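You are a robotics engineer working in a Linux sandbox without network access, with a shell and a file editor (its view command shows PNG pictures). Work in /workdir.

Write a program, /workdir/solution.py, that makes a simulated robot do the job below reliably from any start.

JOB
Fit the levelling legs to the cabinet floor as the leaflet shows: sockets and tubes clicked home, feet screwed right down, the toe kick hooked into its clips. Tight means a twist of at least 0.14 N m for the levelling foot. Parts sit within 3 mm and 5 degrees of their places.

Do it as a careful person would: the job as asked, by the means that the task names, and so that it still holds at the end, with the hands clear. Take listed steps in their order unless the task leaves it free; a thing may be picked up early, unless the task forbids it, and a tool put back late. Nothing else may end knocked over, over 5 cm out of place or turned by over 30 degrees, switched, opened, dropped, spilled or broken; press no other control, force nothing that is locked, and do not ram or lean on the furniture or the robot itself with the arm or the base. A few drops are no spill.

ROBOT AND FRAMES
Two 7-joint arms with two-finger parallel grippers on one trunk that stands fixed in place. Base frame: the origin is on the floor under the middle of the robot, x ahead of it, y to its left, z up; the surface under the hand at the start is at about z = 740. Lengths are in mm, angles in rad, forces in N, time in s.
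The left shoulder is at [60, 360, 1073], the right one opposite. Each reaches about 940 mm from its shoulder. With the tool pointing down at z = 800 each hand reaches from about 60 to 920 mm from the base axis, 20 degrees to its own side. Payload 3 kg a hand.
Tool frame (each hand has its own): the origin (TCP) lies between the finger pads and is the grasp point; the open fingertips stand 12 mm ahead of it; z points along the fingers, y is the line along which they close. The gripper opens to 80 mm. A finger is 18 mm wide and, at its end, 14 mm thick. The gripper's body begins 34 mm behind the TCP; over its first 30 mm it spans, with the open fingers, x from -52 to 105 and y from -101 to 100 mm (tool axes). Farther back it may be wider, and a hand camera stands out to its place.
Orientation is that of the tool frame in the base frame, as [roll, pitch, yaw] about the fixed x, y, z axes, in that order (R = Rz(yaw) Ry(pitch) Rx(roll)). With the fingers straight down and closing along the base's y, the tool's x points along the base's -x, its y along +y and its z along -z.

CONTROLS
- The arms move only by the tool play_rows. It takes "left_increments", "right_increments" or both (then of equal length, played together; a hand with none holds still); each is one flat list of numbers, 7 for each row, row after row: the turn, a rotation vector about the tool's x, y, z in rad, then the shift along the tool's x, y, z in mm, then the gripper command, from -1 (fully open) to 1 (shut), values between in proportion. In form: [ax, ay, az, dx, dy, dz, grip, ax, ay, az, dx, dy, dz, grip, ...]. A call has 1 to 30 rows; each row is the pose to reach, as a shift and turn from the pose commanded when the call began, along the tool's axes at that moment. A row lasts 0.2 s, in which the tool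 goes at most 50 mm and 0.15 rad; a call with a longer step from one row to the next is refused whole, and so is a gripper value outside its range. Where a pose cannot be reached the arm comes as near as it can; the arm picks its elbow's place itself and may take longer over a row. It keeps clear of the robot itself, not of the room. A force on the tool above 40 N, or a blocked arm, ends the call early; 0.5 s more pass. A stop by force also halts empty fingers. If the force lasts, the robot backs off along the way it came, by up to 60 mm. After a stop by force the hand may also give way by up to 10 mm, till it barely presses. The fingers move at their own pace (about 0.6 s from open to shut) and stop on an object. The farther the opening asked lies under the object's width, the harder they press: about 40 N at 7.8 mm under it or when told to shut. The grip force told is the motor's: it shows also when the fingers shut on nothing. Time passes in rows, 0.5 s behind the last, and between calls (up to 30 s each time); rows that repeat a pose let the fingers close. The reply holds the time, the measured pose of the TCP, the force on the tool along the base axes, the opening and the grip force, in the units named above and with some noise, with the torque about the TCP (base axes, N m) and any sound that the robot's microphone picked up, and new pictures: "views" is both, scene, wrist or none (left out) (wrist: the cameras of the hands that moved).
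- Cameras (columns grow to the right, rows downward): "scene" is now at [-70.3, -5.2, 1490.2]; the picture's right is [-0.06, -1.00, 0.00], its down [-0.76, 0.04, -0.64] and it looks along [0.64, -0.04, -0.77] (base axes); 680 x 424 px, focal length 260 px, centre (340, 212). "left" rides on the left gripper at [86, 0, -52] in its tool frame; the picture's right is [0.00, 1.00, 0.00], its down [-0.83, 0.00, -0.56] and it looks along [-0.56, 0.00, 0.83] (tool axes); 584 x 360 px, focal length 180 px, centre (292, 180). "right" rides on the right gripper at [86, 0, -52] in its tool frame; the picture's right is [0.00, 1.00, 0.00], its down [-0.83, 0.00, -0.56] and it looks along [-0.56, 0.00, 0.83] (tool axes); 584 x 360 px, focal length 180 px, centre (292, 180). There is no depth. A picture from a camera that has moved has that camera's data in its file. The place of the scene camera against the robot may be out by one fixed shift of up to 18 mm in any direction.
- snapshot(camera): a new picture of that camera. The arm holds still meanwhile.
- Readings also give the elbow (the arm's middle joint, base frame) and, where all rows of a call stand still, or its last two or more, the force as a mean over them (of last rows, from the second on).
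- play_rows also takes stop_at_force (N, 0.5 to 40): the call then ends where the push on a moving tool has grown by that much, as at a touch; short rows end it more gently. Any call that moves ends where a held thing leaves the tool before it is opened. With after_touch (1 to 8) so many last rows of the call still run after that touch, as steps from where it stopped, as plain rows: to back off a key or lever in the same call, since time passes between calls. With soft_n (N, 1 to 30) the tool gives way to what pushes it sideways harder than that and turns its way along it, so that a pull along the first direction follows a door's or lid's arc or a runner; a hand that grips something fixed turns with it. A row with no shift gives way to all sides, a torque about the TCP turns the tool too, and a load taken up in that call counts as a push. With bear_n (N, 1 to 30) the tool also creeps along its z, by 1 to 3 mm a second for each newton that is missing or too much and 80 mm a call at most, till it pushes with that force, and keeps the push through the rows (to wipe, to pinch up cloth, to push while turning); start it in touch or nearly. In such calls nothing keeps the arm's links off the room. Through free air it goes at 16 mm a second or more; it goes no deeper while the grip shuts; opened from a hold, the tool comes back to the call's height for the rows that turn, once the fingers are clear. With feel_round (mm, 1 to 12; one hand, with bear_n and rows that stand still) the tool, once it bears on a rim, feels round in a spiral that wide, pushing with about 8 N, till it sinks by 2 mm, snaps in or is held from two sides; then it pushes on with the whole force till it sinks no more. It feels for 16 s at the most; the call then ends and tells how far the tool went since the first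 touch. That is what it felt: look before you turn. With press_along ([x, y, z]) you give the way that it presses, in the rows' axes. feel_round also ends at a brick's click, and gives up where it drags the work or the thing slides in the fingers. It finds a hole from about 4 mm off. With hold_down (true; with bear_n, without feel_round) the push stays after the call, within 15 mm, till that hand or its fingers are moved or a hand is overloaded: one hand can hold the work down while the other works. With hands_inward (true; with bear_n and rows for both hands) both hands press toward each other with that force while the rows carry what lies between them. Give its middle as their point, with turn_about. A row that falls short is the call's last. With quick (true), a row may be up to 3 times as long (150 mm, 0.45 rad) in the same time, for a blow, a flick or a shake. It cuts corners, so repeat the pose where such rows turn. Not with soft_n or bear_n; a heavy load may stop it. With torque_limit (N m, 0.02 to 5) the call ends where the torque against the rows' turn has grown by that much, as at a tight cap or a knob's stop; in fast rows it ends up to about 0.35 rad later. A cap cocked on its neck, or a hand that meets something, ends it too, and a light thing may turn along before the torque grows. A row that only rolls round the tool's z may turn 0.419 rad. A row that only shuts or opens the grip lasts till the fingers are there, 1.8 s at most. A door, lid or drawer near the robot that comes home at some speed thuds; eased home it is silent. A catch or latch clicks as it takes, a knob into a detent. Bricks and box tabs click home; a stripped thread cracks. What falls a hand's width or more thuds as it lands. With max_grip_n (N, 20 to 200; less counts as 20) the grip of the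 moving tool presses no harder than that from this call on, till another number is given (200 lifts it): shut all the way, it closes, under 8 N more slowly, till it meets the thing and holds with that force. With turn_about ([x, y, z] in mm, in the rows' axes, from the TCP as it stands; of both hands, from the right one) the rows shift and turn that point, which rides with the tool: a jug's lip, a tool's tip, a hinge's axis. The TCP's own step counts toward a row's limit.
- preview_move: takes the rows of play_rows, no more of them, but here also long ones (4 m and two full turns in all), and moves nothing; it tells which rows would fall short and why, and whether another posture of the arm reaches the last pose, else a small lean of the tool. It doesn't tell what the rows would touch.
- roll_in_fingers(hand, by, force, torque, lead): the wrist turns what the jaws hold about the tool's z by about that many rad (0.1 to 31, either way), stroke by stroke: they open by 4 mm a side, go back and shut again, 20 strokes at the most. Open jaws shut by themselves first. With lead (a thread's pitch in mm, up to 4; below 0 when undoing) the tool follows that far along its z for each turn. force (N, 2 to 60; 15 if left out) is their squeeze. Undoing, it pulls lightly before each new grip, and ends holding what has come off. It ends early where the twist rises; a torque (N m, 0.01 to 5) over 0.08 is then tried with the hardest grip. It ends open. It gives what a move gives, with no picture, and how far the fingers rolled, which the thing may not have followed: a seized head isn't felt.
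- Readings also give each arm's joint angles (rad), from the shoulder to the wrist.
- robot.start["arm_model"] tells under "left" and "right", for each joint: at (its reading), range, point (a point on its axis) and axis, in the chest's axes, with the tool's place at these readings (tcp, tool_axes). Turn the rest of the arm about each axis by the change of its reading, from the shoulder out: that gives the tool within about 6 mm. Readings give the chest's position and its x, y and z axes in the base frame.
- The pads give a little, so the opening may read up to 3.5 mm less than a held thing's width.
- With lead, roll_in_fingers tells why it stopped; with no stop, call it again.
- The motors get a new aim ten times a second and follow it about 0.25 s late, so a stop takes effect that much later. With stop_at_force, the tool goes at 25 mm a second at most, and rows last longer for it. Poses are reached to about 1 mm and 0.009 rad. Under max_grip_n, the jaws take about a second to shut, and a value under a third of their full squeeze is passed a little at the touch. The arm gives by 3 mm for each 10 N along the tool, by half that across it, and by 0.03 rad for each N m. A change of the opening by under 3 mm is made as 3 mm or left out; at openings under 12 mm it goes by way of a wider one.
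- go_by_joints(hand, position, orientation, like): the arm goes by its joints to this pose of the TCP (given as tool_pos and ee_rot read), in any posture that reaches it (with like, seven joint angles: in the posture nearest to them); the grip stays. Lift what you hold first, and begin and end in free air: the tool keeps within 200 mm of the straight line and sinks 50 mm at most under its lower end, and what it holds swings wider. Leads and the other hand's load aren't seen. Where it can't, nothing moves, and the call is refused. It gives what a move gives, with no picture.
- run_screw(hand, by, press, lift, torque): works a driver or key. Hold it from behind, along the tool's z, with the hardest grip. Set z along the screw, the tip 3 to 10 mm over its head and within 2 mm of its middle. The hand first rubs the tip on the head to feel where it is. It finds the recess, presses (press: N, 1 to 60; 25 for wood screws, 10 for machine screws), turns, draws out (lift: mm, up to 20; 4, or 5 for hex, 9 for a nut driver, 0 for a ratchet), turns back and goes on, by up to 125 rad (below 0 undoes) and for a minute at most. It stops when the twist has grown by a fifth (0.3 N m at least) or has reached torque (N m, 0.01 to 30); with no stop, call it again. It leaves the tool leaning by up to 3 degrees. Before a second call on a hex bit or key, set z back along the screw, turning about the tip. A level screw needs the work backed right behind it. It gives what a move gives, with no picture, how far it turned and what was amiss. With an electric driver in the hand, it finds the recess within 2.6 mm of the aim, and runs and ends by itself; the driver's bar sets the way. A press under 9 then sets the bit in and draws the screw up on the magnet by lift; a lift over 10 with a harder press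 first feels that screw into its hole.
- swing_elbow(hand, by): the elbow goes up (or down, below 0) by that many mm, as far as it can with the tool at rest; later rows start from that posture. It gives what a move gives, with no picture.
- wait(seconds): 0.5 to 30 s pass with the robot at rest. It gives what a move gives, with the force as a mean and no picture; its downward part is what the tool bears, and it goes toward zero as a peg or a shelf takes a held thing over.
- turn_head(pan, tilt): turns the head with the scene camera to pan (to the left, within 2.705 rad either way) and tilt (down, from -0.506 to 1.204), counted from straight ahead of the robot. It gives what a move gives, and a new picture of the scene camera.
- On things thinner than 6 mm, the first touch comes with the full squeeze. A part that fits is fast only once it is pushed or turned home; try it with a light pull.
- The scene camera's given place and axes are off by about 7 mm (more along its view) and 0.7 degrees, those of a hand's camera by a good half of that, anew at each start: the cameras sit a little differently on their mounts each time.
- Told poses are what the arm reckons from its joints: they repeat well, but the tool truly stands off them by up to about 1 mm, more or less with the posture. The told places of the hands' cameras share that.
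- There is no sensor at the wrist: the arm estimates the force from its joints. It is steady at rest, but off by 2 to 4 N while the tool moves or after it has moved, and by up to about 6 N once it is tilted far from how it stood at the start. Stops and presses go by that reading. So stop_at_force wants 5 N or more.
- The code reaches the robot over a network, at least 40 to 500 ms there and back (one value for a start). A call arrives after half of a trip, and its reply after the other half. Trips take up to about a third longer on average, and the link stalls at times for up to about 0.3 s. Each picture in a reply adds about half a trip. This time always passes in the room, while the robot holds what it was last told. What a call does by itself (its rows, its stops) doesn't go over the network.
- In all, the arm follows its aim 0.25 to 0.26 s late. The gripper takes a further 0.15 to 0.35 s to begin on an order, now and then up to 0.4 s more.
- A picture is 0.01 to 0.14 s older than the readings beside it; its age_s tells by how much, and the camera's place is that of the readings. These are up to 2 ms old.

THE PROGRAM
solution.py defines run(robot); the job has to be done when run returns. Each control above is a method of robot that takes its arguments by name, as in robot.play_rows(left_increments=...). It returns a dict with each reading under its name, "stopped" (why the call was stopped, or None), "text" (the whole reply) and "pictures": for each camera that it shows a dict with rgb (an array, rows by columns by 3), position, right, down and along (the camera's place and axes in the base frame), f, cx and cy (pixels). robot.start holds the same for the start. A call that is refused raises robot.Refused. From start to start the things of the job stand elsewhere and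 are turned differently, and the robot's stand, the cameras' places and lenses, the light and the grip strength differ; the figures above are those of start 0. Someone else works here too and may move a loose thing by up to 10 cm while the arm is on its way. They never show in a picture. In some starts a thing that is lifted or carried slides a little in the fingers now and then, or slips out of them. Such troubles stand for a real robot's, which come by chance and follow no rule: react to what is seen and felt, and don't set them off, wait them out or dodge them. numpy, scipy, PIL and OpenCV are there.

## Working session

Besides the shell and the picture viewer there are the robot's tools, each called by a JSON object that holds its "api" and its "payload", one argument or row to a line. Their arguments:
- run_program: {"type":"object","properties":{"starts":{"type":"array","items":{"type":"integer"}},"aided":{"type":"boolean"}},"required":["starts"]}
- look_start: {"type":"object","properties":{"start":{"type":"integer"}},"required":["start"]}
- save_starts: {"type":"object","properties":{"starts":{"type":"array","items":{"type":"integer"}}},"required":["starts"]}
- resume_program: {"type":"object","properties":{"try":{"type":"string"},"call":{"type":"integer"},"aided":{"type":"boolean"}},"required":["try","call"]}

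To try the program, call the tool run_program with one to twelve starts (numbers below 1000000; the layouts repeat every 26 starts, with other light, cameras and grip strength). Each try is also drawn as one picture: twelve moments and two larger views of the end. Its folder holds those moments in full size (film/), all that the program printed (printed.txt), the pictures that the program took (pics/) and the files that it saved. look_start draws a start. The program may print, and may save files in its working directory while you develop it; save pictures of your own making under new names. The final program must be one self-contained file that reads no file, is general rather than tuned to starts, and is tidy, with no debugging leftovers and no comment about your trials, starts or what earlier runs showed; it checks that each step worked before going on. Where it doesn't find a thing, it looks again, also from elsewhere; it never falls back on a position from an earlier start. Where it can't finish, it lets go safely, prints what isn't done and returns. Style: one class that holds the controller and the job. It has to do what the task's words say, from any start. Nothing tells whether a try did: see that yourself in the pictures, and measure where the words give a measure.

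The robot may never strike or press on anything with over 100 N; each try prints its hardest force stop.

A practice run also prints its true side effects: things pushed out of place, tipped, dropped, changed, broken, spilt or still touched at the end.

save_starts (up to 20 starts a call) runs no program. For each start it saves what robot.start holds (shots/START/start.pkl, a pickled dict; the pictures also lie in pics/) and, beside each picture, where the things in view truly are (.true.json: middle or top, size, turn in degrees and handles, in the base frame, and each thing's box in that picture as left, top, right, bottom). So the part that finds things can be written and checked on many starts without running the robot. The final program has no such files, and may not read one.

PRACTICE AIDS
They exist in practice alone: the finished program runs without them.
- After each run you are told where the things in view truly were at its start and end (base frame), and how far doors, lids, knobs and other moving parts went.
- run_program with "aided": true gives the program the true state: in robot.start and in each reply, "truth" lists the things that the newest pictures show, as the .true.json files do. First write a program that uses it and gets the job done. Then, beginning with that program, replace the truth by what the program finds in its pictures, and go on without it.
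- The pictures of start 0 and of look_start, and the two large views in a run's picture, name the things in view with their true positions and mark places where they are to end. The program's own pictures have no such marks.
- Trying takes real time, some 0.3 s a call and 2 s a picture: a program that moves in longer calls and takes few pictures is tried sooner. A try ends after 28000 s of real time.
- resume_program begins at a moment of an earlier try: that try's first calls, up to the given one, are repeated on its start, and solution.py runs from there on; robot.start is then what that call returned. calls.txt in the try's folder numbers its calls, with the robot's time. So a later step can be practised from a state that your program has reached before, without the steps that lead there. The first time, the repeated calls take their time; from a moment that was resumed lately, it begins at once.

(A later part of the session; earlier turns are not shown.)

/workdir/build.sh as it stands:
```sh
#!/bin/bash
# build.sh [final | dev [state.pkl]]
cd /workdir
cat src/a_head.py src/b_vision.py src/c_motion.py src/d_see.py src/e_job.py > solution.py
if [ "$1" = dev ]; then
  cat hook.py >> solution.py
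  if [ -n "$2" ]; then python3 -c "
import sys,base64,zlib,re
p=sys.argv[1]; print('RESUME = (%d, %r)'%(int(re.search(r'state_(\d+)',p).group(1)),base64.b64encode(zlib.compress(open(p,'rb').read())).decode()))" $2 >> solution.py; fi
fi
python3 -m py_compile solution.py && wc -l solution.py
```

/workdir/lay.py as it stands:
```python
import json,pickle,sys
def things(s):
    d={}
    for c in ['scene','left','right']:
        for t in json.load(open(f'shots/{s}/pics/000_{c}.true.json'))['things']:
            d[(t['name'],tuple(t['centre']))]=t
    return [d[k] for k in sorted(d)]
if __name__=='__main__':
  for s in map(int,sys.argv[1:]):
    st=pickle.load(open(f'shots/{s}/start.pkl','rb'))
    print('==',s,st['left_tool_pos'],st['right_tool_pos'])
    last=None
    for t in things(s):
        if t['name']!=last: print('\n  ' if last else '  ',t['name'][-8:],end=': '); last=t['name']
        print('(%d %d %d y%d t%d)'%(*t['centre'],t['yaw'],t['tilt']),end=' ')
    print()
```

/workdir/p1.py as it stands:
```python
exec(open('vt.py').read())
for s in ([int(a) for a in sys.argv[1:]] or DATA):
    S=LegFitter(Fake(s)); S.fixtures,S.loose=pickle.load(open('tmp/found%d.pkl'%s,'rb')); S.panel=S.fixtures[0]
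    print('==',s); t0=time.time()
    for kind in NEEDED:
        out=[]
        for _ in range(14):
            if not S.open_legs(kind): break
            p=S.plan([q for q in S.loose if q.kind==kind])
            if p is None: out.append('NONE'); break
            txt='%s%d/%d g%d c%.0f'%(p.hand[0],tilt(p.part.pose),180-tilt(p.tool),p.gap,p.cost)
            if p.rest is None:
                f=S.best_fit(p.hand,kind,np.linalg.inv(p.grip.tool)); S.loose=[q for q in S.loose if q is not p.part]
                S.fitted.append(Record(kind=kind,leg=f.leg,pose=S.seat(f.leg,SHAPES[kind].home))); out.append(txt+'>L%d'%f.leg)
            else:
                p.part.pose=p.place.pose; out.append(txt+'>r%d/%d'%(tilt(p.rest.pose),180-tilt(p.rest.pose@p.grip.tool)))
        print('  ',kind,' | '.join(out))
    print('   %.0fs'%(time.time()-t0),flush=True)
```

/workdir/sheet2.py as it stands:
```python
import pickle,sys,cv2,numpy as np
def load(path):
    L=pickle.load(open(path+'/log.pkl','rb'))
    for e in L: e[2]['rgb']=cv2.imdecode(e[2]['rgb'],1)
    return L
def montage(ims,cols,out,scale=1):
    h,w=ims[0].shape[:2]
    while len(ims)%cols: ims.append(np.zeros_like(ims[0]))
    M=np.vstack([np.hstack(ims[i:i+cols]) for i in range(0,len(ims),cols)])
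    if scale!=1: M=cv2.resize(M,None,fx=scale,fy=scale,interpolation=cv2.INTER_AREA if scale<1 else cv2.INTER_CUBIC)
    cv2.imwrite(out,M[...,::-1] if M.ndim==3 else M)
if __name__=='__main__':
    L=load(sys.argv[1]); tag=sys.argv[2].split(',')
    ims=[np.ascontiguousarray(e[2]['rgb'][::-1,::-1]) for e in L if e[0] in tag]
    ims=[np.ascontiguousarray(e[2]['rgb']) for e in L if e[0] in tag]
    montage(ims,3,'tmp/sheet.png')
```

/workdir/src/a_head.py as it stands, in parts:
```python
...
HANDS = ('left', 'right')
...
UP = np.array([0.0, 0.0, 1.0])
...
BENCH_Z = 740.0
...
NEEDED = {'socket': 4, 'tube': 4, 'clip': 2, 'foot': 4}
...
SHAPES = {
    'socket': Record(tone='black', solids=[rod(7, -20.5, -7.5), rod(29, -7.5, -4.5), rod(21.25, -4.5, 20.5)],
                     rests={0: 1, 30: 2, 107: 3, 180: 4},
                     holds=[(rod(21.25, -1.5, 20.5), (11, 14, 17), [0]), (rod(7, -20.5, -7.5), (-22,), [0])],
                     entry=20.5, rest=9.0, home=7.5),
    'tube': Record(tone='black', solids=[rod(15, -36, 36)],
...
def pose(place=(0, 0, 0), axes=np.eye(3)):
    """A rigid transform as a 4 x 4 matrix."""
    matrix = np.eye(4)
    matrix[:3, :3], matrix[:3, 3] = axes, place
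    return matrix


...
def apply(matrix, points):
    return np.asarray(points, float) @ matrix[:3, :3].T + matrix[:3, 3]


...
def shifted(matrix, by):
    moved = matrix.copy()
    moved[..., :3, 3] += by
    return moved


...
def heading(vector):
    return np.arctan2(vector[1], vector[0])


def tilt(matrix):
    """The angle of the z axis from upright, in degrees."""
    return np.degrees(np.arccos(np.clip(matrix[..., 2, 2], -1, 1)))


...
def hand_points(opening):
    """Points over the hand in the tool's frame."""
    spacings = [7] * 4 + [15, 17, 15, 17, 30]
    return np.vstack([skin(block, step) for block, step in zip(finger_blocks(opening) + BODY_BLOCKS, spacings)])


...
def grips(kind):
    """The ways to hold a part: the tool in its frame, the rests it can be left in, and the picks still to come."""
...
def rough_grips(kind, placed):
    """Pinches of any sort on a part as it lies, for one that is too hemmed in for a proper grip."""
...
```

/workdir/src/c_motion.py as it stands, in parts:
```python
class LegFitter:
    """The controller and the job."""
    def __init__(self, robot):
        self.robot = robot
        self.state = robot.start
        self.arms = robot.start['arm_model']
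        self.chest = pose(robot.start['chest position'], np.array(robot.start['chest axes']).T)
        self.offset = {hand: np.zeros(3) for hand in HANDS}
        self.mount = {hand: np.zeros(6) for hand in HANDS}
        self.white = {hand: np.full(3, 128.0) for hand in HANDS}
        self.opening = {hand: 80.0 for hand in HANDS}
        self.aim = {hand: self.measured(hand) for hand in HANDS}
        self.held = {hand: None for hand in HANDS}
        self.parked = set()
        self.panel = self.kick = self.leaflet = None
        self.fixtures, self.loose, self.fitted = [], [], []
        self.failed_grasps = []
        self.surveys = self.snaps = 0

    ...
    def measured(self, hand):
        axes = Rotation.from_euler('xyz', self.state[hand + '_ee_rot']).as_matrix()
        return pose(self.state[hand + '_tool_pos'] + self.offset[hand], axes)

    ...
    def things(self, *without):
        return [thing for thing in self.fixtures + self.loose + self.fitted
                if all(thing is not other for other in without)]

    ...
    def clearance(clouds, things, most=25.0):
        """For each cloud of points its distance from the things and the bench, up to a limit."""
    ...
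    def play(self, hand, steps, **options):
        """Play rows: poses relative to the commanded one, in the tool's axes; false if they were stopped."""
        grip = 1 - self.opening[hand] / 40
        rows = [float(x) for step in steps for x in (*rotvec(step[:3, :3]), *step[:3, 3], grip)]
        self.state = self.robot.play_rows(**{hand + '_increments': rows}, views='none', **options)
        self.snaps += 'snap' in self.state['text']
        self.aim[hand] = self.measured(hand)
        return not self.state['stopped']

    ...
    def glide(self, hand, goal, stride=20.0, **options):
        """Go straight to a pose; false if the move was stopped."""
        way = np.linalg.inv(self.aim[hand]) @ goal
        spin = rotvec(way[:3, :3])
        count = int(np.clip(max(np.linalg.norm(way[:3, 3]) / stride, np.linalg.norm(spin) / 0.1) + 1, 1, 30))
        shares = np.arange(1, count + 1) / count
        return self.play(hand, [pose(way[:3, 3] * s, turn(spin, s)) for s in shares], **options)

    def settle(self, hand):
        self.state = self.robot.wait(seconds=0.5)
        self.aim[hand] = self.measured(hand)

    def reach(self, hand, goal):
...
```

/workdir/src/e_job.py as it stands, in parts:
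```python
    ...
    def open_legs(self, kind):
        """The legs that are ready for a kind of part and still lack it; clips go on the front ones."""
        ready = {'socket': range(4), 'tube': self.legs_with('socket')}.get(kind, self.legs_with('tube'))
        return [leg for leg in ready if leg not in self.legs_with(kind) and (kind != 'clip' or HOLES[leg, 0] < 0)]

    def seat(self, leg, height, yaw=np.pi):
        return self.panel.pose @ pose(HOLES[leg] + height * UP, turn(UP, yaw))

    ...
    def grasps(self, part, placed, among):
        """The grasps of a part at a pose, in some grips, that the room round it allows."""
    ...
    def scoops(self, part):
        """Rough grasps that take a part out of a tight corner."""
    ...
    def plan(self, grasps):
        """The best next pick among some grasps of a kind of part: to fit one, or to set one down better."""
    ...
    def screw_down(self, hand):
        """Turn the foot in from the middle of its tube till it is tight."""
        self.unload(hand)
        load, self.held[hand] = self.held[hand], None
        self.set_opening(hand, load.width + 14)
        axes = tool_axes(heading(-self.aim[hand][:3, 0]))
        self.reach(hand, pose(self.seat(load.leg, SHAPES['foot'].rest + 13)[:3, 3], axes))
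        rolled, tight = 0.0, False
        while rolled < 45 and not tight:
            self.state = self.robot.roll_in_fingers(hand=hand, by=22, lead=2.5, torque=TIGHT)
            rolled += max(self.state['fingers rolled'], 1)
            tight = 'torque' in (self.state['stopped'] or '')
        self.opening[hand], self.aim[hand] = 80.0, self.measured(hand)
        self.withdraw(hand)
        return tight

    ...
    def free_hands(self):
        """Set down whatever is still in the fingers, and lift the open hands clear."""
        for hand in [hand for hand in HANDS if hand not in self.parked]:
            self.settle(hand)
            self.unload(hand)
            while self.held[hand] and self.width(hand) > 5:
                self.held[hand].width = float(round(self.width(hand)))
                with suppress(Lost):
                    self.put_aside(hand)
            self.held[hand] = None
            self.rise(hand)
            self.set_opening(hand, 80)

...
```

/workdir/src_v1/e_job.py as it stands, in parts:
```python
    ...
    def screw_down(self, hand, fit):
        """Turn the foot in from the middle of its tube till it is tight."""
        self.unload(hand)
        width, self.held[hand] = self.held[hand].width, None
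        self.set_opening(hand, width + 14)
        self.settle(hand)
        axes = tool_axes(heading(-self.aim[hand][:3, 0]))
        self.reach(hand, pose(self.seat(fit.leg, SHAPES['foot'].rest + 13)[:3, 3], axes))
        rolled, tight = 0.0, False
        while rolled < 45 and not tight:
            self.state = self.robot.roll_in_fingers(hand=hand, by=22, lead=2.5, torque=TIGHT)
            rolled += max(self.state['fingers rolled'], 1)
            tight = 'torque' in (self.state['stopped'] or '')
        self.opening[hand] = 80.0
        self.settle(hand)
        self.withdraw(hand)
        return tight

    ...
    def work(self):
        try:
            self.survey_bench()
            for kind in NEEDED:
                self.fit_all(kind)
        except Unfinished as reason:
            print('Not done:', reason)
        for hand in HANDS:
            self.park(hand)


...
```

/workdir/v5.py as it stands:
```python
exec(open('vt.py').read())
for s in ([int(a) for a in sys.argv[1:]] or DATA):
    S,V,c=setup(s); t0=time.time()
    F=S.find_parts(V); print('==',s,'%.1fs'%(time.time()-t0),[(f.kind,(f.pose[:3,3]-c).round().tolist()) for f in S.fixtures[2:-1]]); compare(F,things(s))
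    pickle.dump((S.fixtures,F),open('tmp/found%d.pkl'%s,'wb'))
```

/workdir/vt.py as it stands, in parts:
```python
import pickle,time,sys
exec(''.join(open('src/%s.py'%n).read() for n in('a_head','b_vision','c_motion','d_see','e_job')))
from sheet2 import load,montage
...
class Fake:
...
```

```bash
cd /workdir && python3 - <<'EOF'
import re
for n in('c_motion','d_see','e_job'):
    p='src/%s.py'%n; s=open(p).read()
    s=s.replace("        self.aim = {hand: self.measured(hand) for hand in HANDS}\n","")
    s=re.sub(r"\n +self\.aim\[hand\] = self\.measured\(hand\)","",s)
    s=s.replace("self.opening[hand], self.aim[hand] = 80.0, self.measured(hand)","self.opening[hand] = 80.0")
    s=s.replace("self.aim[hand]","self.measured(hand)")
    open(p,'w').write(s)
p='src/c_motion.py'; s=open(p).read()
s=s.replace('''    def settle(self, hand):
        self.state = self.robot.wait(seconds=0.5)

''','''    def lift(self, hand, by, stride, **options):
        return self.glide(hand, shifted(self.measured(hand), by * UP), stride, **options)

''')
open(p,'w').write(s)
p='src/e_job.py'; s=open(p).read()
s=s.replace("            self.settle(hand)\n","")
s=s.replace("self.glide(hand, shifted(self.measured(hand), 25 * UP), 8)","self.lift(hand, 25, 8)")
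s=s.replace("self.glide(hand, shifted(self.measured(hand), 0.36 * force * UP), 4)","self.lift(hand, 0.36 * force, 4)")
s=s.replace("self.glide(hand, shifted(self.measured(hand), (BENCH_Z + 15 - self.measured(hand)[2, 3]) * UP), 5, stop_at_force=6)","self.lift(hand, BENCH_Z + 15 - self.measured(hand)[2, 3], 5, stop_at_force=6)")
s=s.replace("self.glide(hand, shifted(self.measured(hand), (above[2, 3] - self.measured(hand)[2, 3]) * UP), 5)","self.lift(hand, above[2, 3] - self.measured(hand)[2, 3], 5)")
s=s.replace("self.glide(hand, shifted(self.measured(hand), 6 * UP), 0.4, stop_at_force=5)","self.lift(hand, 6, 0.4, stop_at_force=5)")
open(p,'w').write(s)
s=open('p1.py').read()
s=s.replace("p=S.plan([q for q in S.loose if q.kind==kind])","Q=[q for q in S.loose if q.kind==kind]; p=S.plan([g for q in Q for g in S.grasps(q,q.pose,grips(kind))]) or S.plan([g for q in Q for g in S.scoops(q)])")
s=s.replace("txt='%s%d/%d g%d c%.0f'%(p.hand[0],","txt='%s%d/%d g%d c%.0f'%(p.hand[0]+'ROUGH%d'%p.grip.width*p.grip.rough,")
s=s.replace("S.panel=S.fixtures[0]","S.panel=S.fixtures[0]; K=os.environ.get('K','socket,tube,clip,foot').split(',')").replace("for kind in NEEDED:","for kind in NEEDED:\n        if kind not in K:\n            S.loose=[q for q in S.loose if q.kind!=kind]; S.fitted+=[Record(kind=kind,leg=l,pose=S.seat(l,SHAPES[kind].home)) for l in S.open_legs(kind)]; continue")
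open('p1.py','w').write('import os\n'+s)
EOF
grep -n "settle\|\.aim\b" src/*.py; sed -i 's/pickle.dump((S.fixtures,F)/[setattr(f,"views",[]) for f in F]; pickle.dump((S.fixtures,F)/' v5.py
export OMP_NUM_THREADS=1 OPENBLAS_NUM_THREADS=1; (python3 v5.py 0 1 4 5 8 9 > tmp/a.txt 2>&1 & python3 v5.py 10 12 14 19 25 > tmp/b.txt 2>&1; wait); cat tmp/a.txt tmp/b.txt | cut -c1-220 | sed 's/\[.*//' ; (K=clip,foot python3 p1.py 5 0 > tmp/a.txt 2>&1 & K=clip,foot python3 p1.py 10 14 > tmp/b.txt 2>&1; wait); cat tmp/a.txt tmp/b.txt
```

```text
== 0 5.6s 
   s0.7/0 s1.0/0 s1.4/0 s1.8/5 t1.4/0/v-0.0 t1.8/0/v2.8 t0.6/-0/v0.6 t1.9/-0/v0.3 f1.3/0 f0.8/1 f0.5/-0 f0.5/0 c0.7/0 c0.7/1
== 1 5.1s 
   s0.8/3 s1.3/0 s1.6/3 s1.2/0 t1.7/0/v0.9 t1.9/0/v1.6 t2.5/-0/v1.2 t1.2/-4/v9.7 f0.4/0 f0.4/0 f0.2/0 f0.3/0 c0.4/-0 c0.5/1
== 4 5.3s 
   s0.5/0 s0.1/0 s1.2/0 s0.7/0 t1.7/-0/v5.9 t0.9/-0/v-0.0 t0.6/0/v0.2 t1.1/-0/v3.9 f1.5/0 f0.4/0 f0.8/0 f0.8/0 c1.1/-1 c1.5/0
== 5 5.2s 
   s0.2/0 s1.1/0 s1.3/0 s0.9/0 t0.4/0/v0.0 t1.4/-0/v4.7 t0.6/-0/v-0.0 t0.5/0/v3.9 f0.6/0 f1.3/-6 f0.4/0 f0.8/0 c0.7/-0 c0.3/-0
== 8 5.3s 
   s0.7/0 s0.7/-0 s0.7/0 s0.8/0 t0.9/0/v0.0 t0.6/0/v-0.0 t0.3/0/v0.0 t1.2/3/v6.4 f0.5/0 f0.1/0 f0.6/0 f0.3/0 c1.0/-1 c0.5/-1
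== 9 5.3s 
   s1.2/0 s0.4/0 s0.9/1 s0.9/0 t0.3/0/v0.0 t0.8/0/v1.0 t0.8/0/v-0.0 t0.8/-0/v0.7 f0.6/0 f0.4/0 f0.4/0 f0.3/0 c0.2/-1 c0.4/-0
== 10 5.8s 
   s1.7/-0 s2.8/1 s0.8/0 s2.1/-0 t2.0/-0/v2.9 t0.8/0/v2.7 t1.3/-0/v1.8 t2.2/0/v-0.0 f0.7/0 f1.1/0 f0.3/2 f1.5/0 c0.6/0 c0.6/1
== 12 5.2s 
   s1.1/0 s1.1/0 s1.5/0 s1.5/0 t2.7/0/v6.8 t0.4/0/v7.3 t2.0/3/v-0.0 t1.4/0/v0.9 f0.8/0 f3.2/0 f0.9/1 f0.4/0 c1.8/-0 c0.8/-0
== 14 5.3s 
   s0.8/0 s0.6/0 s1.0/0 s1.4/0 t1.1/-0/v0.2 t0.7/0/v-0.0 t1.2/-0/v8.4 t1.3/0/v0.9 f0.6/0 f4.3/10 f5.5/-0 f0.4/0 c0.2/-0 c0.9/-1
== 19 5.5s 
   s1.4/-0 s0.6/0 s1.8/0 s1.2/0 t1.9/4/v1.8 t1.1/0/v-0.0 t0.8/0/v-0.0 t1.1/0/v5.3 f0.5/0 f0.5/0 f0.7/0 f0.8/0 c0.4/-0 c0.3/-0
== 25 5.2s 
   s0.2/0 s0.7/0 s0.8/0 s0.7/0 t0.3/-0/v0.0 t1.4/0/v0.9 t0.7/-0/v0.0 t1.0/-0/v3.7 f1.4/0 f1.4/-1 f1.0/1 f1.3/0 c1.1/1 c1.3/1
== 5
   clip r0/0 g12 c4>L2 | r0/0 g11 c4>L3
   foot r0/0 g8 c4>L2 | r0/0 g4 c8>L3 | r0/19 g11 c24>r0/20 | l0/0 g12 c3>L1 | rROUGH5259/30 g5 c50>r59/30 | l59/25 g5 c33>r0/59 | r0/0 g12 c3>L0
   18s
== 0
   clip r0/0 g11 c4>L3 | r1/10 g4 c30>r0/9 | l0/0 g7 c7>L2
   foot r0/0 g11 c3>L0 | r6/6 g7 c5>L3 | l59/59 g3 c12>L1 | r58/25 g4 c35>r0/59 | l0/0 g12 c3>L2
   16s
== 10
   clip r0/0 g12 c4>L2 | r0/29 g2 c33>r0/30 | l0/0 g7 c6>L3
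   foot r0/0 g12 c3>L2 | r0/0 g7 c4>L3 | r0/0 g12 c5>L0 | r7/9 g9 c24>r0/9 | l0/0 g12 c3>L1
   23s
== 14
   clip r0/0 g12 c4>L3 | NONE
   foot l0/0 g12 c3>L3 | r9/9 g12 c3>L0 | r0/0 g12 c3>L2 | rROUGH5258/30 g10 c43>r59/29 | r59/1 g12 c26>r0/59 | l0/0 g12 c3>L1
   19s
```

```bash
cd /workdir && ./build.sh dev && cat > p5.py <<'EOF'
exec(open('vt.py').read())
s=14;S=LegFitter(Fake(s)); S.fixtures,S.loose=pickle.load(open('tmp/found%d.pkl'%s,'rb')); S.panel=S.fixtures[0]; c=S.panel.pose[:3,3]
p=min([q for q in S.loose if q.kind=='clip'],key=lambda q:q.pose[1,3])
for t in S.things(): print(t.kind,(t.pose[:3,3]-c).round(),round(tilt(t.pose)))
S.loose=[q for q in S.loose if q.kind!='clip']+[p]
G=rough_grips('clip',p.pose); print(len(G)); out=[]
for g in G:
    T=p.pose@g.tool; cl=apply(T,hand_points(g.width+11))[None]
    gs=[(S.clearance(cl,[t],12)[0],t.kind) for t in S.things(p)]
    out.append((min(gs),g.width,(T[:3,3]-c).round(),round(np.degrees(heading(T[:3,1]))),round(180-tilt(T))))
for o in sorted(out,key=lambda o:-o[0][0])[:12]: print(o)
print(len(S.scoops(p)))
EOF
python3 p5.py
```

```text
1609 solution.py
panel [0. 0. 0.] 0
jig [0. 0. 0.] 0
rack [ 75. 300.   1.] 0
rack [  75. -280.    7.] 0
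leaflet [262. 105. -15.] 60
kick [   4. -425.   33.] 0
holder [   4. -425.   33.] 0
foot [ -75. -195.    2.] 0
foot [ -42. -510.    5.] 10
socket [-72. 446.   2.] 0
socket [ 32. 256.   8.] 0
clip [-149. -200.   -9.] 0
socket [132. 429.   1.] 0
clip [ -25. -319.   -9.] 0
foot [ 188. -168.    2.] 0
tube [-42. 274.  -4.] 90
tube [-145.  298.   -4.] 90
tube [-119.  231.   -3.] 90
socket [172. 262.   2.] 30
tube [-21. 346.  18.] 0
foot [ 101. -381.    4.] 59
1344
((np.float64(5.325653619103832), 'kick'), 36.0, array([ -48., -308.,   -3.]), -105, 0)
((np.float64(5.325653619103832), 'kick'), 36.0, array([ -48., -308.,   -3.]), 75, 0)
((np.float64(5.321995804673995), 'kick'), 36.0, array([ -45., -311.,   -3.]), -120, 0)
((np.float64(5.321995804673953), 'kick'), 36.0, array([ -45., -311.,   -3.]), 60, 0)
((np.float64(5.224571451850011), 'kick'), 40.0, array([ -38., -312.,   -3.]), -120, 0)
((np.float64(5.224571451850011), 'kick'), 40.0, array([ -38., -312.,   -3.]), 60, 0)
((np.float64(5.0459974872816815), 'foot'), 60.0, array([ -46., -317.,   -3.]), 120, 10)
((np.float64(5.0459974872816815), 'foot'), 60.0, array([ -46., -317.,   -3.]), -60, 10)
((np.float64(5.0459974872816815), 'foot'), 36.0, array([ -51., -309.,   -3.]), -120, 10)
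((np.float64(5.0459974872816815), 'foot'), 36.0, array([ -49., -309.,   -3.]), -105, 10)
((np.float64(5.0459974872816815), 'foot'), 36.0, array([ -51., -309.,   -3.]), 60, 10)
((np.float64(5.0459974872816815), 'foot'), 36.0, array([ -49., -309.,   -3.]), 75, 10)
132
```

{"api": "run_program", "payload": {
  "starts": [1,6,25],
  "aided": true
}}

```text
start 1: the program ran to its end; ended at 1822 s after 910 calls; force stops 2, the hardest at 42 N; side effects: none; picture: runs/013_start1/film.png
truly, at the start (base frame, mm): toe kick clip middle [555.0, -274.0, 749.0], turned -5.0 degrees; toe kick clip middle [544.0, -363.0, 749.0], turned -73.0 degrees; toe kick board middle [665.0, -430.0, 791.0], turned 0.0 degrees; leg socket middle [691.0, 334.0, 766.0], turned -90.0 degrees; leg tube middle [534.0, 226.0, 755.0], turned 145.0 degrees; levelling foot middle [849.0, -141.0, 760.0], turned 89.0 degrees; leg socket middle [710.0, 186.0, 761.0], turned -73.0 degrees; leg tube middle [602.0, 458.0, 755.0], turned 115.0 degrees; levelling foot middle [776.0, -502.0, 760.0], turned -127.0 degrees; leg socket middle [809.0, 444.0, 760.0], turned -98.0 degrees; leg tube middle [630.0, 199.0, 755.0], turned 102.0 degrees; levelling foot middle [832.0, -229.0, 760.0], turned 162.0 degrees; leg socket middle [936.0, 207.0, 760.0], turned 65.0 degrees; leg tube middle [577.0, 318.0, 755.0], turned -138.0 degrees; levelling foot middle [849.0, -317.0, 760.0], turned 121.0 degrees; cabinet floor panel middle [660.0, -10.0, 749.0], turned -90.0 degrees
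truly, at the end (base frame, mm): toe kick board middle [575.0, -15.0, 804.0], turned -90.0 degrees; leg tube middle [749.0, -110.0, 800.0], turned 179.0 degrees; levelling foot middle [749.0, 90.0, 834.0], turned -101.0 degrees; leg socket middle [619.0, -110.0, 766.0], turned 14.0 degrees; leg tube middle [749.0, 90.0, 800.0], turned 33.0 degrees; levelling foot middle [619.0, -110.0, 834.0], turned 70.0 degrees; leg socket middle [749.0, 90.0, 766.0], turned -74.0 degrees; levelling foot middle [619.0, 90.0, 834.0], turned 168.0 degrees; leg socket middle [749.0, -110.0, 766.0], turned 109.0 degrees; levelling foot middle [749.0, -110.0, 834.0], turned 141.0 degrees
 skew_of 0.3deg err[-1.7 -0.1 -1. ] dt0 dyaw0
  [623 1415s] confirm True kick t0 v0.0 err[0.4 0.2 0.3] dt1
  [630 1427s] look_in_hand None w11.9
  [632 1431s] look_in_hand moved[-0.3 -0.1 -0.1] 0.2deg w11.9 err[ 0.6 -0.5  0.3] dt-1
   !! 635 1435s play_rows r  1x[-1.4  0.2  9.   1. ] -> [696.0, -435.7, 842.0] F[-0.8, 0.0, 2.4] w11.9 ['stopped in row 1 (right hand): the force on the tool passed its limit at 40 N (the readings are from after the stop); the commanded pose is now the measured one']
  [635 1435s] reach False
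  [636 1436s] set_down False
  [640] put_aside LOST
  [640] hang_kick LOST
  [641 1448s] free_hands None
  [671 1486s] find_parts 
  [701 1519s] find_parts 
  [706 1528s] confirm True kick t0 v0.0 err[-3.7  0.1  0.3] dt1
  [713 1540s] look_in_hand None w11.9
  [715 1544s] look_in_hand moved[-0.1 -0.  -0.1] 0.6deg w11.9 err[-4.2 -0.1  0.6] dt-0
  [720 1552s] put_aside None
  [720 1552s] hang_kick False
  [725 1557s] confirm True kick t0 v0.0 err[-3.9 -0.2 -0.2] dt0
  [732 1569s] look_in_hand None w11.9
  [734 1573s] look_in_hand moved[-0.1 -0.  -0.1] 0.6deg w11.9 err[-4.1  0.   0.1] dt-0
  [740 1582s] put_aside None
  [740 1582s] hang_kick False
  [745 1587s] confirm True kick t0 v0.0 err[-3.4 -0.4 -0.2] dt0
  [752 1598s] look_in_hand None w11.9
  [754 1602s] look_in_hand moved[ 0.1 -0.1  0. ] 0.2deg w11.9 err[-4.1 -0.2 -0.2] dt0
  [761 1612s] put_aside None
  [761 1612s] hang_kick False
  [766 1616s] confirm True kick t3 v0.0 err[ 13.9  -1.2 -13.7] dt-5
  [767 1617s] pick False
  [767] hang_kick LOST
  [768 1620s] free_hands None
  [798 1658s] find_parts 
  [804 1671s] confirm True kick t8 v0.0 err[ 0.5 -0.8  1.1] dt0
  [811 1682s] look_in_hand None w11.9
  [813 1687s] look_in_hand moved[-0.1 -0.  -0.1] 0.4deg w11.9 err[0.1 0.1 0. ] dt0
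   !! 816 1691s play_rows r  1x[-2.  -0.5 10.1  1. ] -> [696.2, -436.3, 843.0] F[-0.6, 1.1, 3.0] w11.9 ['stopped in row 1 (right hand): the force on the tool passed its limit at 42 N (the readings are from after the stop); the commanded pose is now the measured one']
  [816 1691s] reach False
  [817 1692s] set_down False
  [821] put_aside LOST
  [821] hang_kick LOST
  [822 1704s] free_hands None
  [852 1743s] find_parts 
  [882 1778s] find_parts 
  [887 1788s] confirm True kick t3 v0.0 err[-5.2  3.   1.2] dt3
  [894 1799s] look_in_hand moved[-1.1 -0.2 -0.8] 1.7deg w11.9 err[-0.   5.5  2.9] dt1
  [901 1810s] slide_in True h49.6 off[ 0.4 -0.2]
  [907 1818s] hang_kick True
calls 909 views 211 time 1822 cpu 116

start 6: the program ran to its end; ended at 1353 s after 779 calls; force stops 0; side effects: wl leg on the floor; picture: runs/013_start6/film.png
truly, at the start (base frame, mm): toe kick clip middle [565.0, -366.0, 749.0], turned -82.0 degrees; toe kick clip middle [484.0, -433.0, 749.0], turned -104.0 degrees; toe kick board middle [615.0, -530.0, 791.0], turned 0.0 degrees; leg socket middle [705.0, 289.0, 761.0], turned 8.0 degrees; leg tube middle [456.0, 126.0, 755.0], turned -71.0 degrees; levelling foot middle [802.0, -161.0, 760.0], turned -122.0 degrees; leg socket middle [641.0, 146.0, 766.0], turned -90.0 degrees; leg tube middle [556.0, 235.0, 755.0], turned 122.0 degrees; levelling foot middle [428.0, -348.0, 760.0], turned -56.0 degrees; leg socket middle [802.0, 255.0, 760.0], turned 38.0 degrees; leg tube middle [571.0, 140.0, 776.0], turned -76.0 degrees; levelling foot middle [860.0, -446.0, 760.0], turned -144.0 degrees; leg socket middle [792.0, 152.0, 760.0], turned 32.0 degrees; leg tube middle [614.0, 347.0, 755.0], turned 9.0 degrees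; levelling foot middle [644.0, -631.0, 760.0], turned -40.0 degrees; cabinet floor panel middle [610.0, -110.0, 749.0], turned -90.0 degrees
truly, at the end (base frame, mm): toe kick clip middle [565.0, -366.0, 749.0], turned -82.0 degrees; toe kick clip middle [484.0, -433.0, 749.0], turned -104.0 degrees; toe kick board middle [615.0, -530.0, 791.0], turned 0.0 degrees; leg socket middle [569.0, -11.0, 766.0], turned 103.0 degrees; leg tube middle [365.0, 28.0, 15.0], turned -63.0 degrees; levelling foot middle [802.0, -161.0, 760.0], turned -122.0 degrees; leg socket middle [699.0, -211.0, 766.0], turned -135.0 degrees; leg tube middle [569.0, -11.0, 800.0], turned 48.0 degrees; levelling foot middle [428.0, -348.0, 760.0], turned -56.0 degrees; leg socket middle [569.0, -211.0, 766.0], turned -7.0 degrees; leg tube middle [699.0, -211.0, 800.0], turned -121.0 degrees; levelling foot middle [860.0, -446.0, 760.0], turned -144.0 degrees; leg socket middle [699.0, -11.0, 766.0], turned 37.0 degrees; leg tube middle [699.0, -11.0, 800.0], turned 150.0 degrees; levelling foot middle [644.0, -631.0, 760.0], turned -40.0 degrees
the tool; the commanded pose is now the measured one']
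  [232 460s] travel False
  [232] set_down LOST
   !! 233 462s play_rows r  5x[ 0.  0.  0. -1.] -> [507.2, 55.7, 897.9] F[0.7, 1.8, 0.5] w79.7 ['heard: thud']
  [233 462s] free_hands None
  [263 506s] find_parts f0 c1 f1 c1 f0 t89v2 f0
  [292 552s] find_parts f0 f0 f0 c0 f0 c1 t89v4
  [292 552s] plan left tube at[556. 235. 752.] t89 lean0 gap12 cost43 -> rest t89 lean0 at[ 631. -110.]
  [298 568s] confirm True tube t90 v5.0 err[ 0.1 -0.6 -2.4] dt0
  [305 580s] look_in_hand moved[-0.8 -0.  -0.5] 1.2deg w29.0 err[-1.  -0.8 -1.3] dt1
  [310 590s] plan right tube at[ 631. -110.  771.] t89 lean30 gap6 cost30 -> rest t0 lean59 at[ 499. -110.]
  [317 604s] confirm True tube t89 v8.0 err[-1.4  0.8 -1.5] dt-0
  [325 618s] look_in_hand moved[-1.1  0.   0.1] 1.1deg w28.8 err[-0.6 -0.  -1.9] dt1
  [330 629s] plan right tube at[ 499. -110.  792.] t0 lean0 gap12 cost3 -> fit
  [335 638s] confirm True tube t0 v11.0 err[-1.1  1.4 -2.9] dt1
  [342 651s] look_in_hand moved[-0.3 -0.1 -1. ] 0.4deg w28.8 err[-0.3 -0.1 -2.6] dt-1
  [345 659s] slide_in True h42.5 off[-0.  -0.3]
  [352 672s] click_home True
  [352 672s] plan NONE
  [352 672s] plan NONE
  [353 674s] free_hands None
  [383 720s] find_parts f0 c0 f0 f0 f0 c0
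  [412 766s] find_parts f0 f0 c0 f0 f0 c0
  [412 766s] plan NONE
  [412 766s] plan NONE
  [413 772s] free_hands None
  [443 820s] find_parts f0 c0 f0 f0 f0 c0
  [473 863s] find_parts f0 f0 f0 c1 f0 c0
  [473 863s] plan NONE
  [473 863s] plan NONE
  [474 869s] free_hands None
  [504 912s] find_parts f0 f0 f0 c0 f0 c0
  [534 959s] find_parts f0 f0 f0 c0 f0 c0
  [534 959s] plan NONE
  [534 959s] plan NONE
  [535 965s] free_hands None
  [565 1006s] find_parts f0 c0 f0 c0 f0 f0
  [594 1054s] find_parts f0 f0 f0 c0 f0 c1
  [594 1054s] plan NONE
  [594 1054s] plan NONE
  [595 1060s] free_hands None
  [625 1107s] find_parts f0 f0 c1 f0 f0 c0
  [654 1151s] find_parts f0 f0 f0 c0 f0 c0
  [654 1151s] plan NONE
  [654 1151s] plan NONE
  [655 1158s] free_hands None
  [685 1204s] find_parts f0 f0 c0 f0 c0 f0
  [715 1248s] find_parts f0 f0 f0 c0 f0 c0
  [715 1248s] plan NONE
  [715 1248s] plan NONE
  [716 1254s] free_hands None
  [746 1297s] find_parts f0 f0 c0 f0 c0 f0
  [776 1342s] find_parts f0 f0 f0 c0 c0 f0
  [776 1342s] plan NONE
  [776 1342s] plan NONE
  [777 1348s] free_hands None
Not done: 3 of 4 tube parts are fitted, and none of the later steps
  [778 1350s] free_hands None
calls 779 views 282 time 1353 cpu 111

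start 25: the program ran to its end; ended at 1583 s after 611 calls; force stops 0; side effects: none; picture: runs/013_start25/film.png
truly, at the start (base frame, mm): toe kick clip middle [556.0, -154.0, 749.0], turned -77.0 degrees; toe kick clip middle [475.0, -178.0, 749.0], turned -12.0 degrees; toe kick board middle [615.0, -380.0, 791.0], turned 0.0 degrees; leg socket middle [642.0, 441.0, 761.0], turned -150.0 degrees; leg tube middle [441.0, 254.0, 755.0], turned -156.0 degrees; levelling foot middle [586.0, -265.0, 757.0], turned -85.0 degrees; leg socket middle [641.0, 296.0, 766.0], turned -90.0 degrees; leg tube middle [475.0, 387.0, 755.0], turned -55.0 degrees; levelling foot middle [753.0, -494.0, 760.0], turned 127.0 degrees; leg socket middle [739.0, 450.0, 760.0], turned -169.0 degrees; leg tube middle [558.0, 252.0, 755.0], turned -21.0 degrees; levelling foot middle [741.0, -154.0, 762.0], turned 179.0 degrees; leg socket middle [729.0, 296.0, 766.0], turned -90.0 degrees; leg tube middle [573.0, 334.0, 755.0], turned 64.0 degrees; levelling foot middle [781.0, -269.0, 757.0], turned 66.0 degrees; cabinet floor panel middle [610.0, 40.0, 749.0], turned -90.0 degrees
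truly, at the end (base frame, mm): toe kick clip middle [559.0, -59.0, 795.0], turned -91.0 degrees; toe kick clip middle [561.0, 141.0, 795.0], turned -90.0 degrees; toe kick board middle [528.0, 42.0, 804.0], turned -90.0 degrees; leg socket middle [571.0, 140.0, 766.0], turned -56.0 degrees; leg tube middle [569.0, -60.0, 800.0], turned -95.0 degrees; levelling foot middle [701.0, 139.0, 834.0], turned 109.0 degrees; leg socket middle [701.0, 139.0, 766.0], turned 45.0 degrees; leg tube middle [571.0, 140.0, 800.0], turned 147.0 degrees; levelling foot middle [571.0, 140.0, 834.0], turned 91.0 degrees; leg socket middle [699.0, -61.0, 766.0], turned -35.0 degrees; leg tube middle [699.0, -61.0, 800.0], turned 119.0 degrees; levelling foot middle [699.0, -61.0, 834.0], turned 108.0 degrees; leg socket middle [569.0, -60.0, 766.0], turned 0.0 degrees; leg tube middle [701.0, 139.0, 800.0], turned 76.0 degrees; levelling foot middle [569.0, -60.0, 834.0], turned -148.0 degrees
1s] slide_in True h41.0 off[0.5 0.2]
  [418 862s] click_home True
  [418 862s] plan right clip at[ 478. -167.  749.] t3 lean3 gap7 cost6 -> fit
  [425 876s] confirm True clip t0 v0.0 err[ 0.6  0.5 -0.1] dt0 dyaw1
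  [432 888s] look_in_hand moved[1.1 0.  1.6] 0.1deg w37.8 err[ 0.6 -0.1 -1.1] dt0 dyaw-2
  [439 906s] slide_in True h36.9 off[ 1.6 -1.2]
  [443 913s] plan right clip at[ 565. -150.  749.] t0 lean0 gap12 cost4 -> fit
  [448 922s] confirm True clip t0 v0.0 err[-0.3  1.3 -0.2] dt0 dyaw0
  [456 935s] look_in_hand moved[-0.2 -0.   0. ] 1.5deg w59.5 err[-0.4  1.3 -1.3] dt1 dyaw0
  [462 948s] slide_in True h37.0 off[0.5 0.5]
  [466 955s] plan right foot at[ 752. -493.  760.] t1 lean1 gap12 cost3 -> fit
  [471 967s] confirm True foot t0 v0.0 err[-0.7  0.9 -0.3] dt0
  [478 980s] look_in_hand moved[-0.  0.  0.] 0.9deg w47.7 err[ 0.6 -0.5 -1.3] dt1
  [482 987s] slide_in True h83.1 off[ 0.7 -1. ]
  [488 1088s] screw_down True
  [488 1088s] plan right foot at[ 741. -153.  761.] t6 lean6 gap11 cost3 -> fit
  [493 1098s] confirm True foot t7 v0.0 err[-0.2  0.5 -0.7] dt0
  [501 1112s] look_in_hand moved[0.4 0.  0.5] 0.2deg w47.5 err[ 0.9 -0.6 -0.5] dt-1
  [503 1117s] slide_in True h83.3 off[-0.1 -1. ]
  [509 1216s] screw_down True
  [509 1216s] plan left foot at[ 586. -264.  756.] t59 lean59 gap2 cost13 -> fit
  [517 1234s] confirm True foot t59 v0.0 err[ 0.2  1.  -1.2] dt0
  [526 1249s] look_in_hand moved[-0.3  0.  -0.1] 0.1deg w47.5 err[ 0.  -0.9 -0.1] dt-1
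  [528 1254s] slide_in True h84.2 off[-0.  -0.7]
  [534 1338s] screw_down True
  [534 1338s] plan right foot at[ 780. -268.  758.] t58 lean8 gap11 cost26 -> rest t0 lean50 at[500. -14.]
  [542 1355s] confirm True foot t58 v0.0 err[ 0.3  1.2 -0.8] dt-0
  [549 1369s] look_in_hand moved[-0.2 -0.  -0.1] 0.0deg w47.4 err[ 1.  -0.3  0.8] dt-1
  [554 1380s] plan right foot at[500. -14. 778.] t0 lean0 gap12 cost3 -> fit
  [559 1391s] confirm True foot t0 v0.0 err[-1.5  1.1 -1.6] dt0
  [566 1405s] look_in_hand moved[-0.5  0.  -0.5] 0.3deg w47.8 err[ 0.6 -0.6 -1.9] dt-1
  [568 1411s] slide_in True h82.7 off[ 0.7 -0.3]
  [574 1510s] screw_down True
  [580 1520s] skew_of 1.8deg err[-0.4  0.6 -0.3] dt0 dyaw-1
  [586 1531s] skew_of -0.3deg err[-0.4 -0.1 -0.5] dt0 dyaw0
  [591 1542s] confirm True kick t0 v0.0 err[0.7 1.1 0.5] dt0
  [598 1556s] look_in_hand moved[0. 0. 0.] 0.0deg w11.8 err[-1.1 -2.   0.5] dt-1
  [604 1568s] slide_in True h46.4 off[ 0.3 -0.3]
  [609 1578s] hang_kick True
calls 611 views 128 time 1583 cpu 94
```

```bash
cd /workdir; head -48 runs/013_start6/printed.txt | cut -c1-420; awk '$1>=222 && $1<=234' runs/013_start6/trace.txt | grep -v '^  ' | cut -c1-330
```

```text
  [27 43s] calibrate right off[ 0.  -0.  -0.3] mount[-4.9 -2.5  5.2  1.7  2.2  3.1] panel[ 608.3 -110.   756.5]
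  [49 79s] calibrate left off[-0.4  1.6 -0.9] mount[-6.2 -1.9 -2.8  4.2 -3.2  1. ] panel[ 608.3 -110.   756.5]
  [49 79s] find_parts f0 f0 s0 c0 f0 t90v0 s0 f1 s30 c0 s1 t90v0 t0v9 t89v5
  [49 79s] plan left socket at[801. 255. 758.] t0 lean0 gap12 cost2 -> fit
  [54 102s] confirm True socket t0 v0.0 err[-0.3  0.5 -1.9] dt1
  [61 114s] look_in_hand moved[-1.1 -0.  -0.7] 0.2deg w41.3 err[-1.5  0.2 -1.6] dt-1
  [63 119s] slide_in True h8.3 off[1.5 0.3]
  [70 132s] click_home True
  [70 132s] plan left socket at[791. 152. 758.] t1 lean1 gap12 cost2 -> fit
  [75 146s] confirm True socket t1 v0.0 err[-0.6 -0.  -1.7] dt2
  [82 157s] look_in_hand moved[ 0.7 -0.   0.8] 2.6deg w41.3 err[-1.5  1.2 -1.3] dt1
  [87 171s] slide_in True h9.0 off[-0.6  0.1]
  [94 185s] click_home True
  [94 185s] plan right socket at[640. 146. 764.] t0 lean0 gap11 cost3 -> fit
  [102 204s] confirm True socket t0 v0.0 err[-0.9  0.1 -2. ] dt0
  [109 215s] look_in_hand moved[-0.4 -0.1  0. ] 0.7deg w40.1 err[-0.1  0.2 -2.8] dt1
  [112 222s] slide_in True h7.6 off[1.1 0.8]
  [119 235s] click_home True
  [119 235s] plan left socket at[705. 289. 759.] t30 lean30 gap12 cost3 -> fit
  [125 248s] confirm True socket t30 v0.0 err[-0.9 -0.5 -2. ] dt0
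  [132 262s] look_in_hand moved[-0.5 -0.   0.2] 2.0deg w40.3 err[-1.7  0.2 -0.7] dt1
  [136 269s] slide_in True h9.3 off[ 0.2 -0.1]
  [143 282s] click_home True
  [145 288s] confirm True tube t89 v1.0 err[-1.5  0.3 -2.1] dt-0
  [147 290s] confirm True tube t89 v2.0 err[-1.6  0.3 -2.1] dt-0
  [149 294s] confirm True tube t89 v1.0 err[ 2.9 -5.  -4.4] dt-0
  [151 295s] confirm True tube t90 v1.9 err[ 2.7 -4.9 -4.8] dt0
  [151 295s] plan right tube at[570. 140. 774.] t0 lean0 gap12 cost3 -> fit
  [158 311s] confirm True tube t0 v12.0 err[-0.9  0.9 -3. ] dt0
  [165 323s] look_in_hand moved[-0.6 -0.2 -0.8] 0.7deg w29.5 err[ 0.3  0.6 -2.3] dt1
  [168 331s] slide_in True h42.4 off[1.1 0.5]
  [175 343s] click_home True
  [175 343s] plan left tube at[612. 347. 753.] t89 lean29 gap10 cost28 -> rest t0 lean59 at[ 499. -111.]
  [181 356s] confirm True tube t89 v2.4 err[-1.   0.3 -1.4] dt-0
  [189 370s] look_in_hand moved[-0.4 -0.  -0.2] 0.0deg w29.0 err[-1.4  1.  -0.6] dt-1
  [194 381s] plan right tube at[ 499. -111.  792.] t0 lean0 gap12 cost3 -> fit
  [201 398s] confirm True tube t0 v5.4 err[-0.9  1.6 -2.6] dt1
  [208 410s] look_in_hand moved[-0.2 -0.2 -0.5] 0.2deg w29.5 err[ 0.8  0.6 -2.3] dt-1
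  [211 418s] slide_in True h42.2 off[1.1 0.4]
  [217 429s] click_home True
  [217 429s] plan left tube at[455. 127. 752.] t89 lean29 gap6 cost31 -> rest t0 lean59 at[ 499. -110.]
  [219 435s] travel False
  [219 435s] pick False
  [219 435s] plan right tube at[455. 127. 752.] t89 lean39 gap4 cost34 -> rest t0 lean50 at[ 543. -110.]
  [226 448s] confirm True tube t89 v5.1 err[-1.2  0.5 -3.6] dt-0
   !! 232 460s go_by_joints r   -> [509.7, 52.2, 898.4] F[0.0, -2.0, -0.5] w0.0 ['stopped (right hand): the held thing left the tool; the commanded pose is now the measured one']
  [232 460s] travel False
  [232] set_down LOST
222 443s go_by_joints r   -> [436.7, 181.3, 895.2] F[-0.1, 2.6, 2.7] w45.6 
223 445s play_rows r  5x[ 0.  0.  0. -0.] -> [436.6, 181.3, 895.3] F[0.0, 1.8, 2.6] w40.6 
225 448s play_rows r  6x[-66.7   0.2  79.4  -0. ] -> [436.1, 181.6, 792.2] F[0.3, 2.2, 2.4] w40.6 
227 450s play_rows r  2x[ 0.1  0.4 24.  -0. ] -> [441.0, 166.2, 773.3] F[-1.0, 1.2, 1.3] w40.6 
228 452s play_rows r {'stop_at_force': 9} 4x[-0.2  0.1 21.1 -0. ] -> [445.6, 154.0, 756.6] F[0.8, 2.5, 1.4] w40.6 
229 454s play_rows r  5x[0. 0. 0. 1.] -> [445.6, 153.9, 756.5] F[1.0, 2.6, 1.7] w29.3 
230 455s play_rows r  4x[ 16.1   0.  -19.1   1. ] -> [445.3, 153.7, 781.7] F[0.2, 0.1, 1.0] w29.3 
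231 457s play_rows r  5x[ 76.6   0.1 -91.    1. ] -> [444.7, 152.9, 900.8] F[0.4, 0.9, -0.2] w29.3 
232 460s go_by_joints r   -> [509.7, 52.2, 898.4] F[0.0, -2.0, -0.5] w0.0 ['stopped (right hand): the held thing left the tool; the commanded pose is now the measured one']
233 462s play_rows r  5x[ 0.  0.  0. -1.] -> [507.2, 55.7, 897.9] F[0.7, 1.8, 0.5] w79.7 ['heard: thud']
234 466s go_by_joints r   -> [502.4, -87.1, 922.8] F[-0.4, 0.7, -1.1] w79.7 
```

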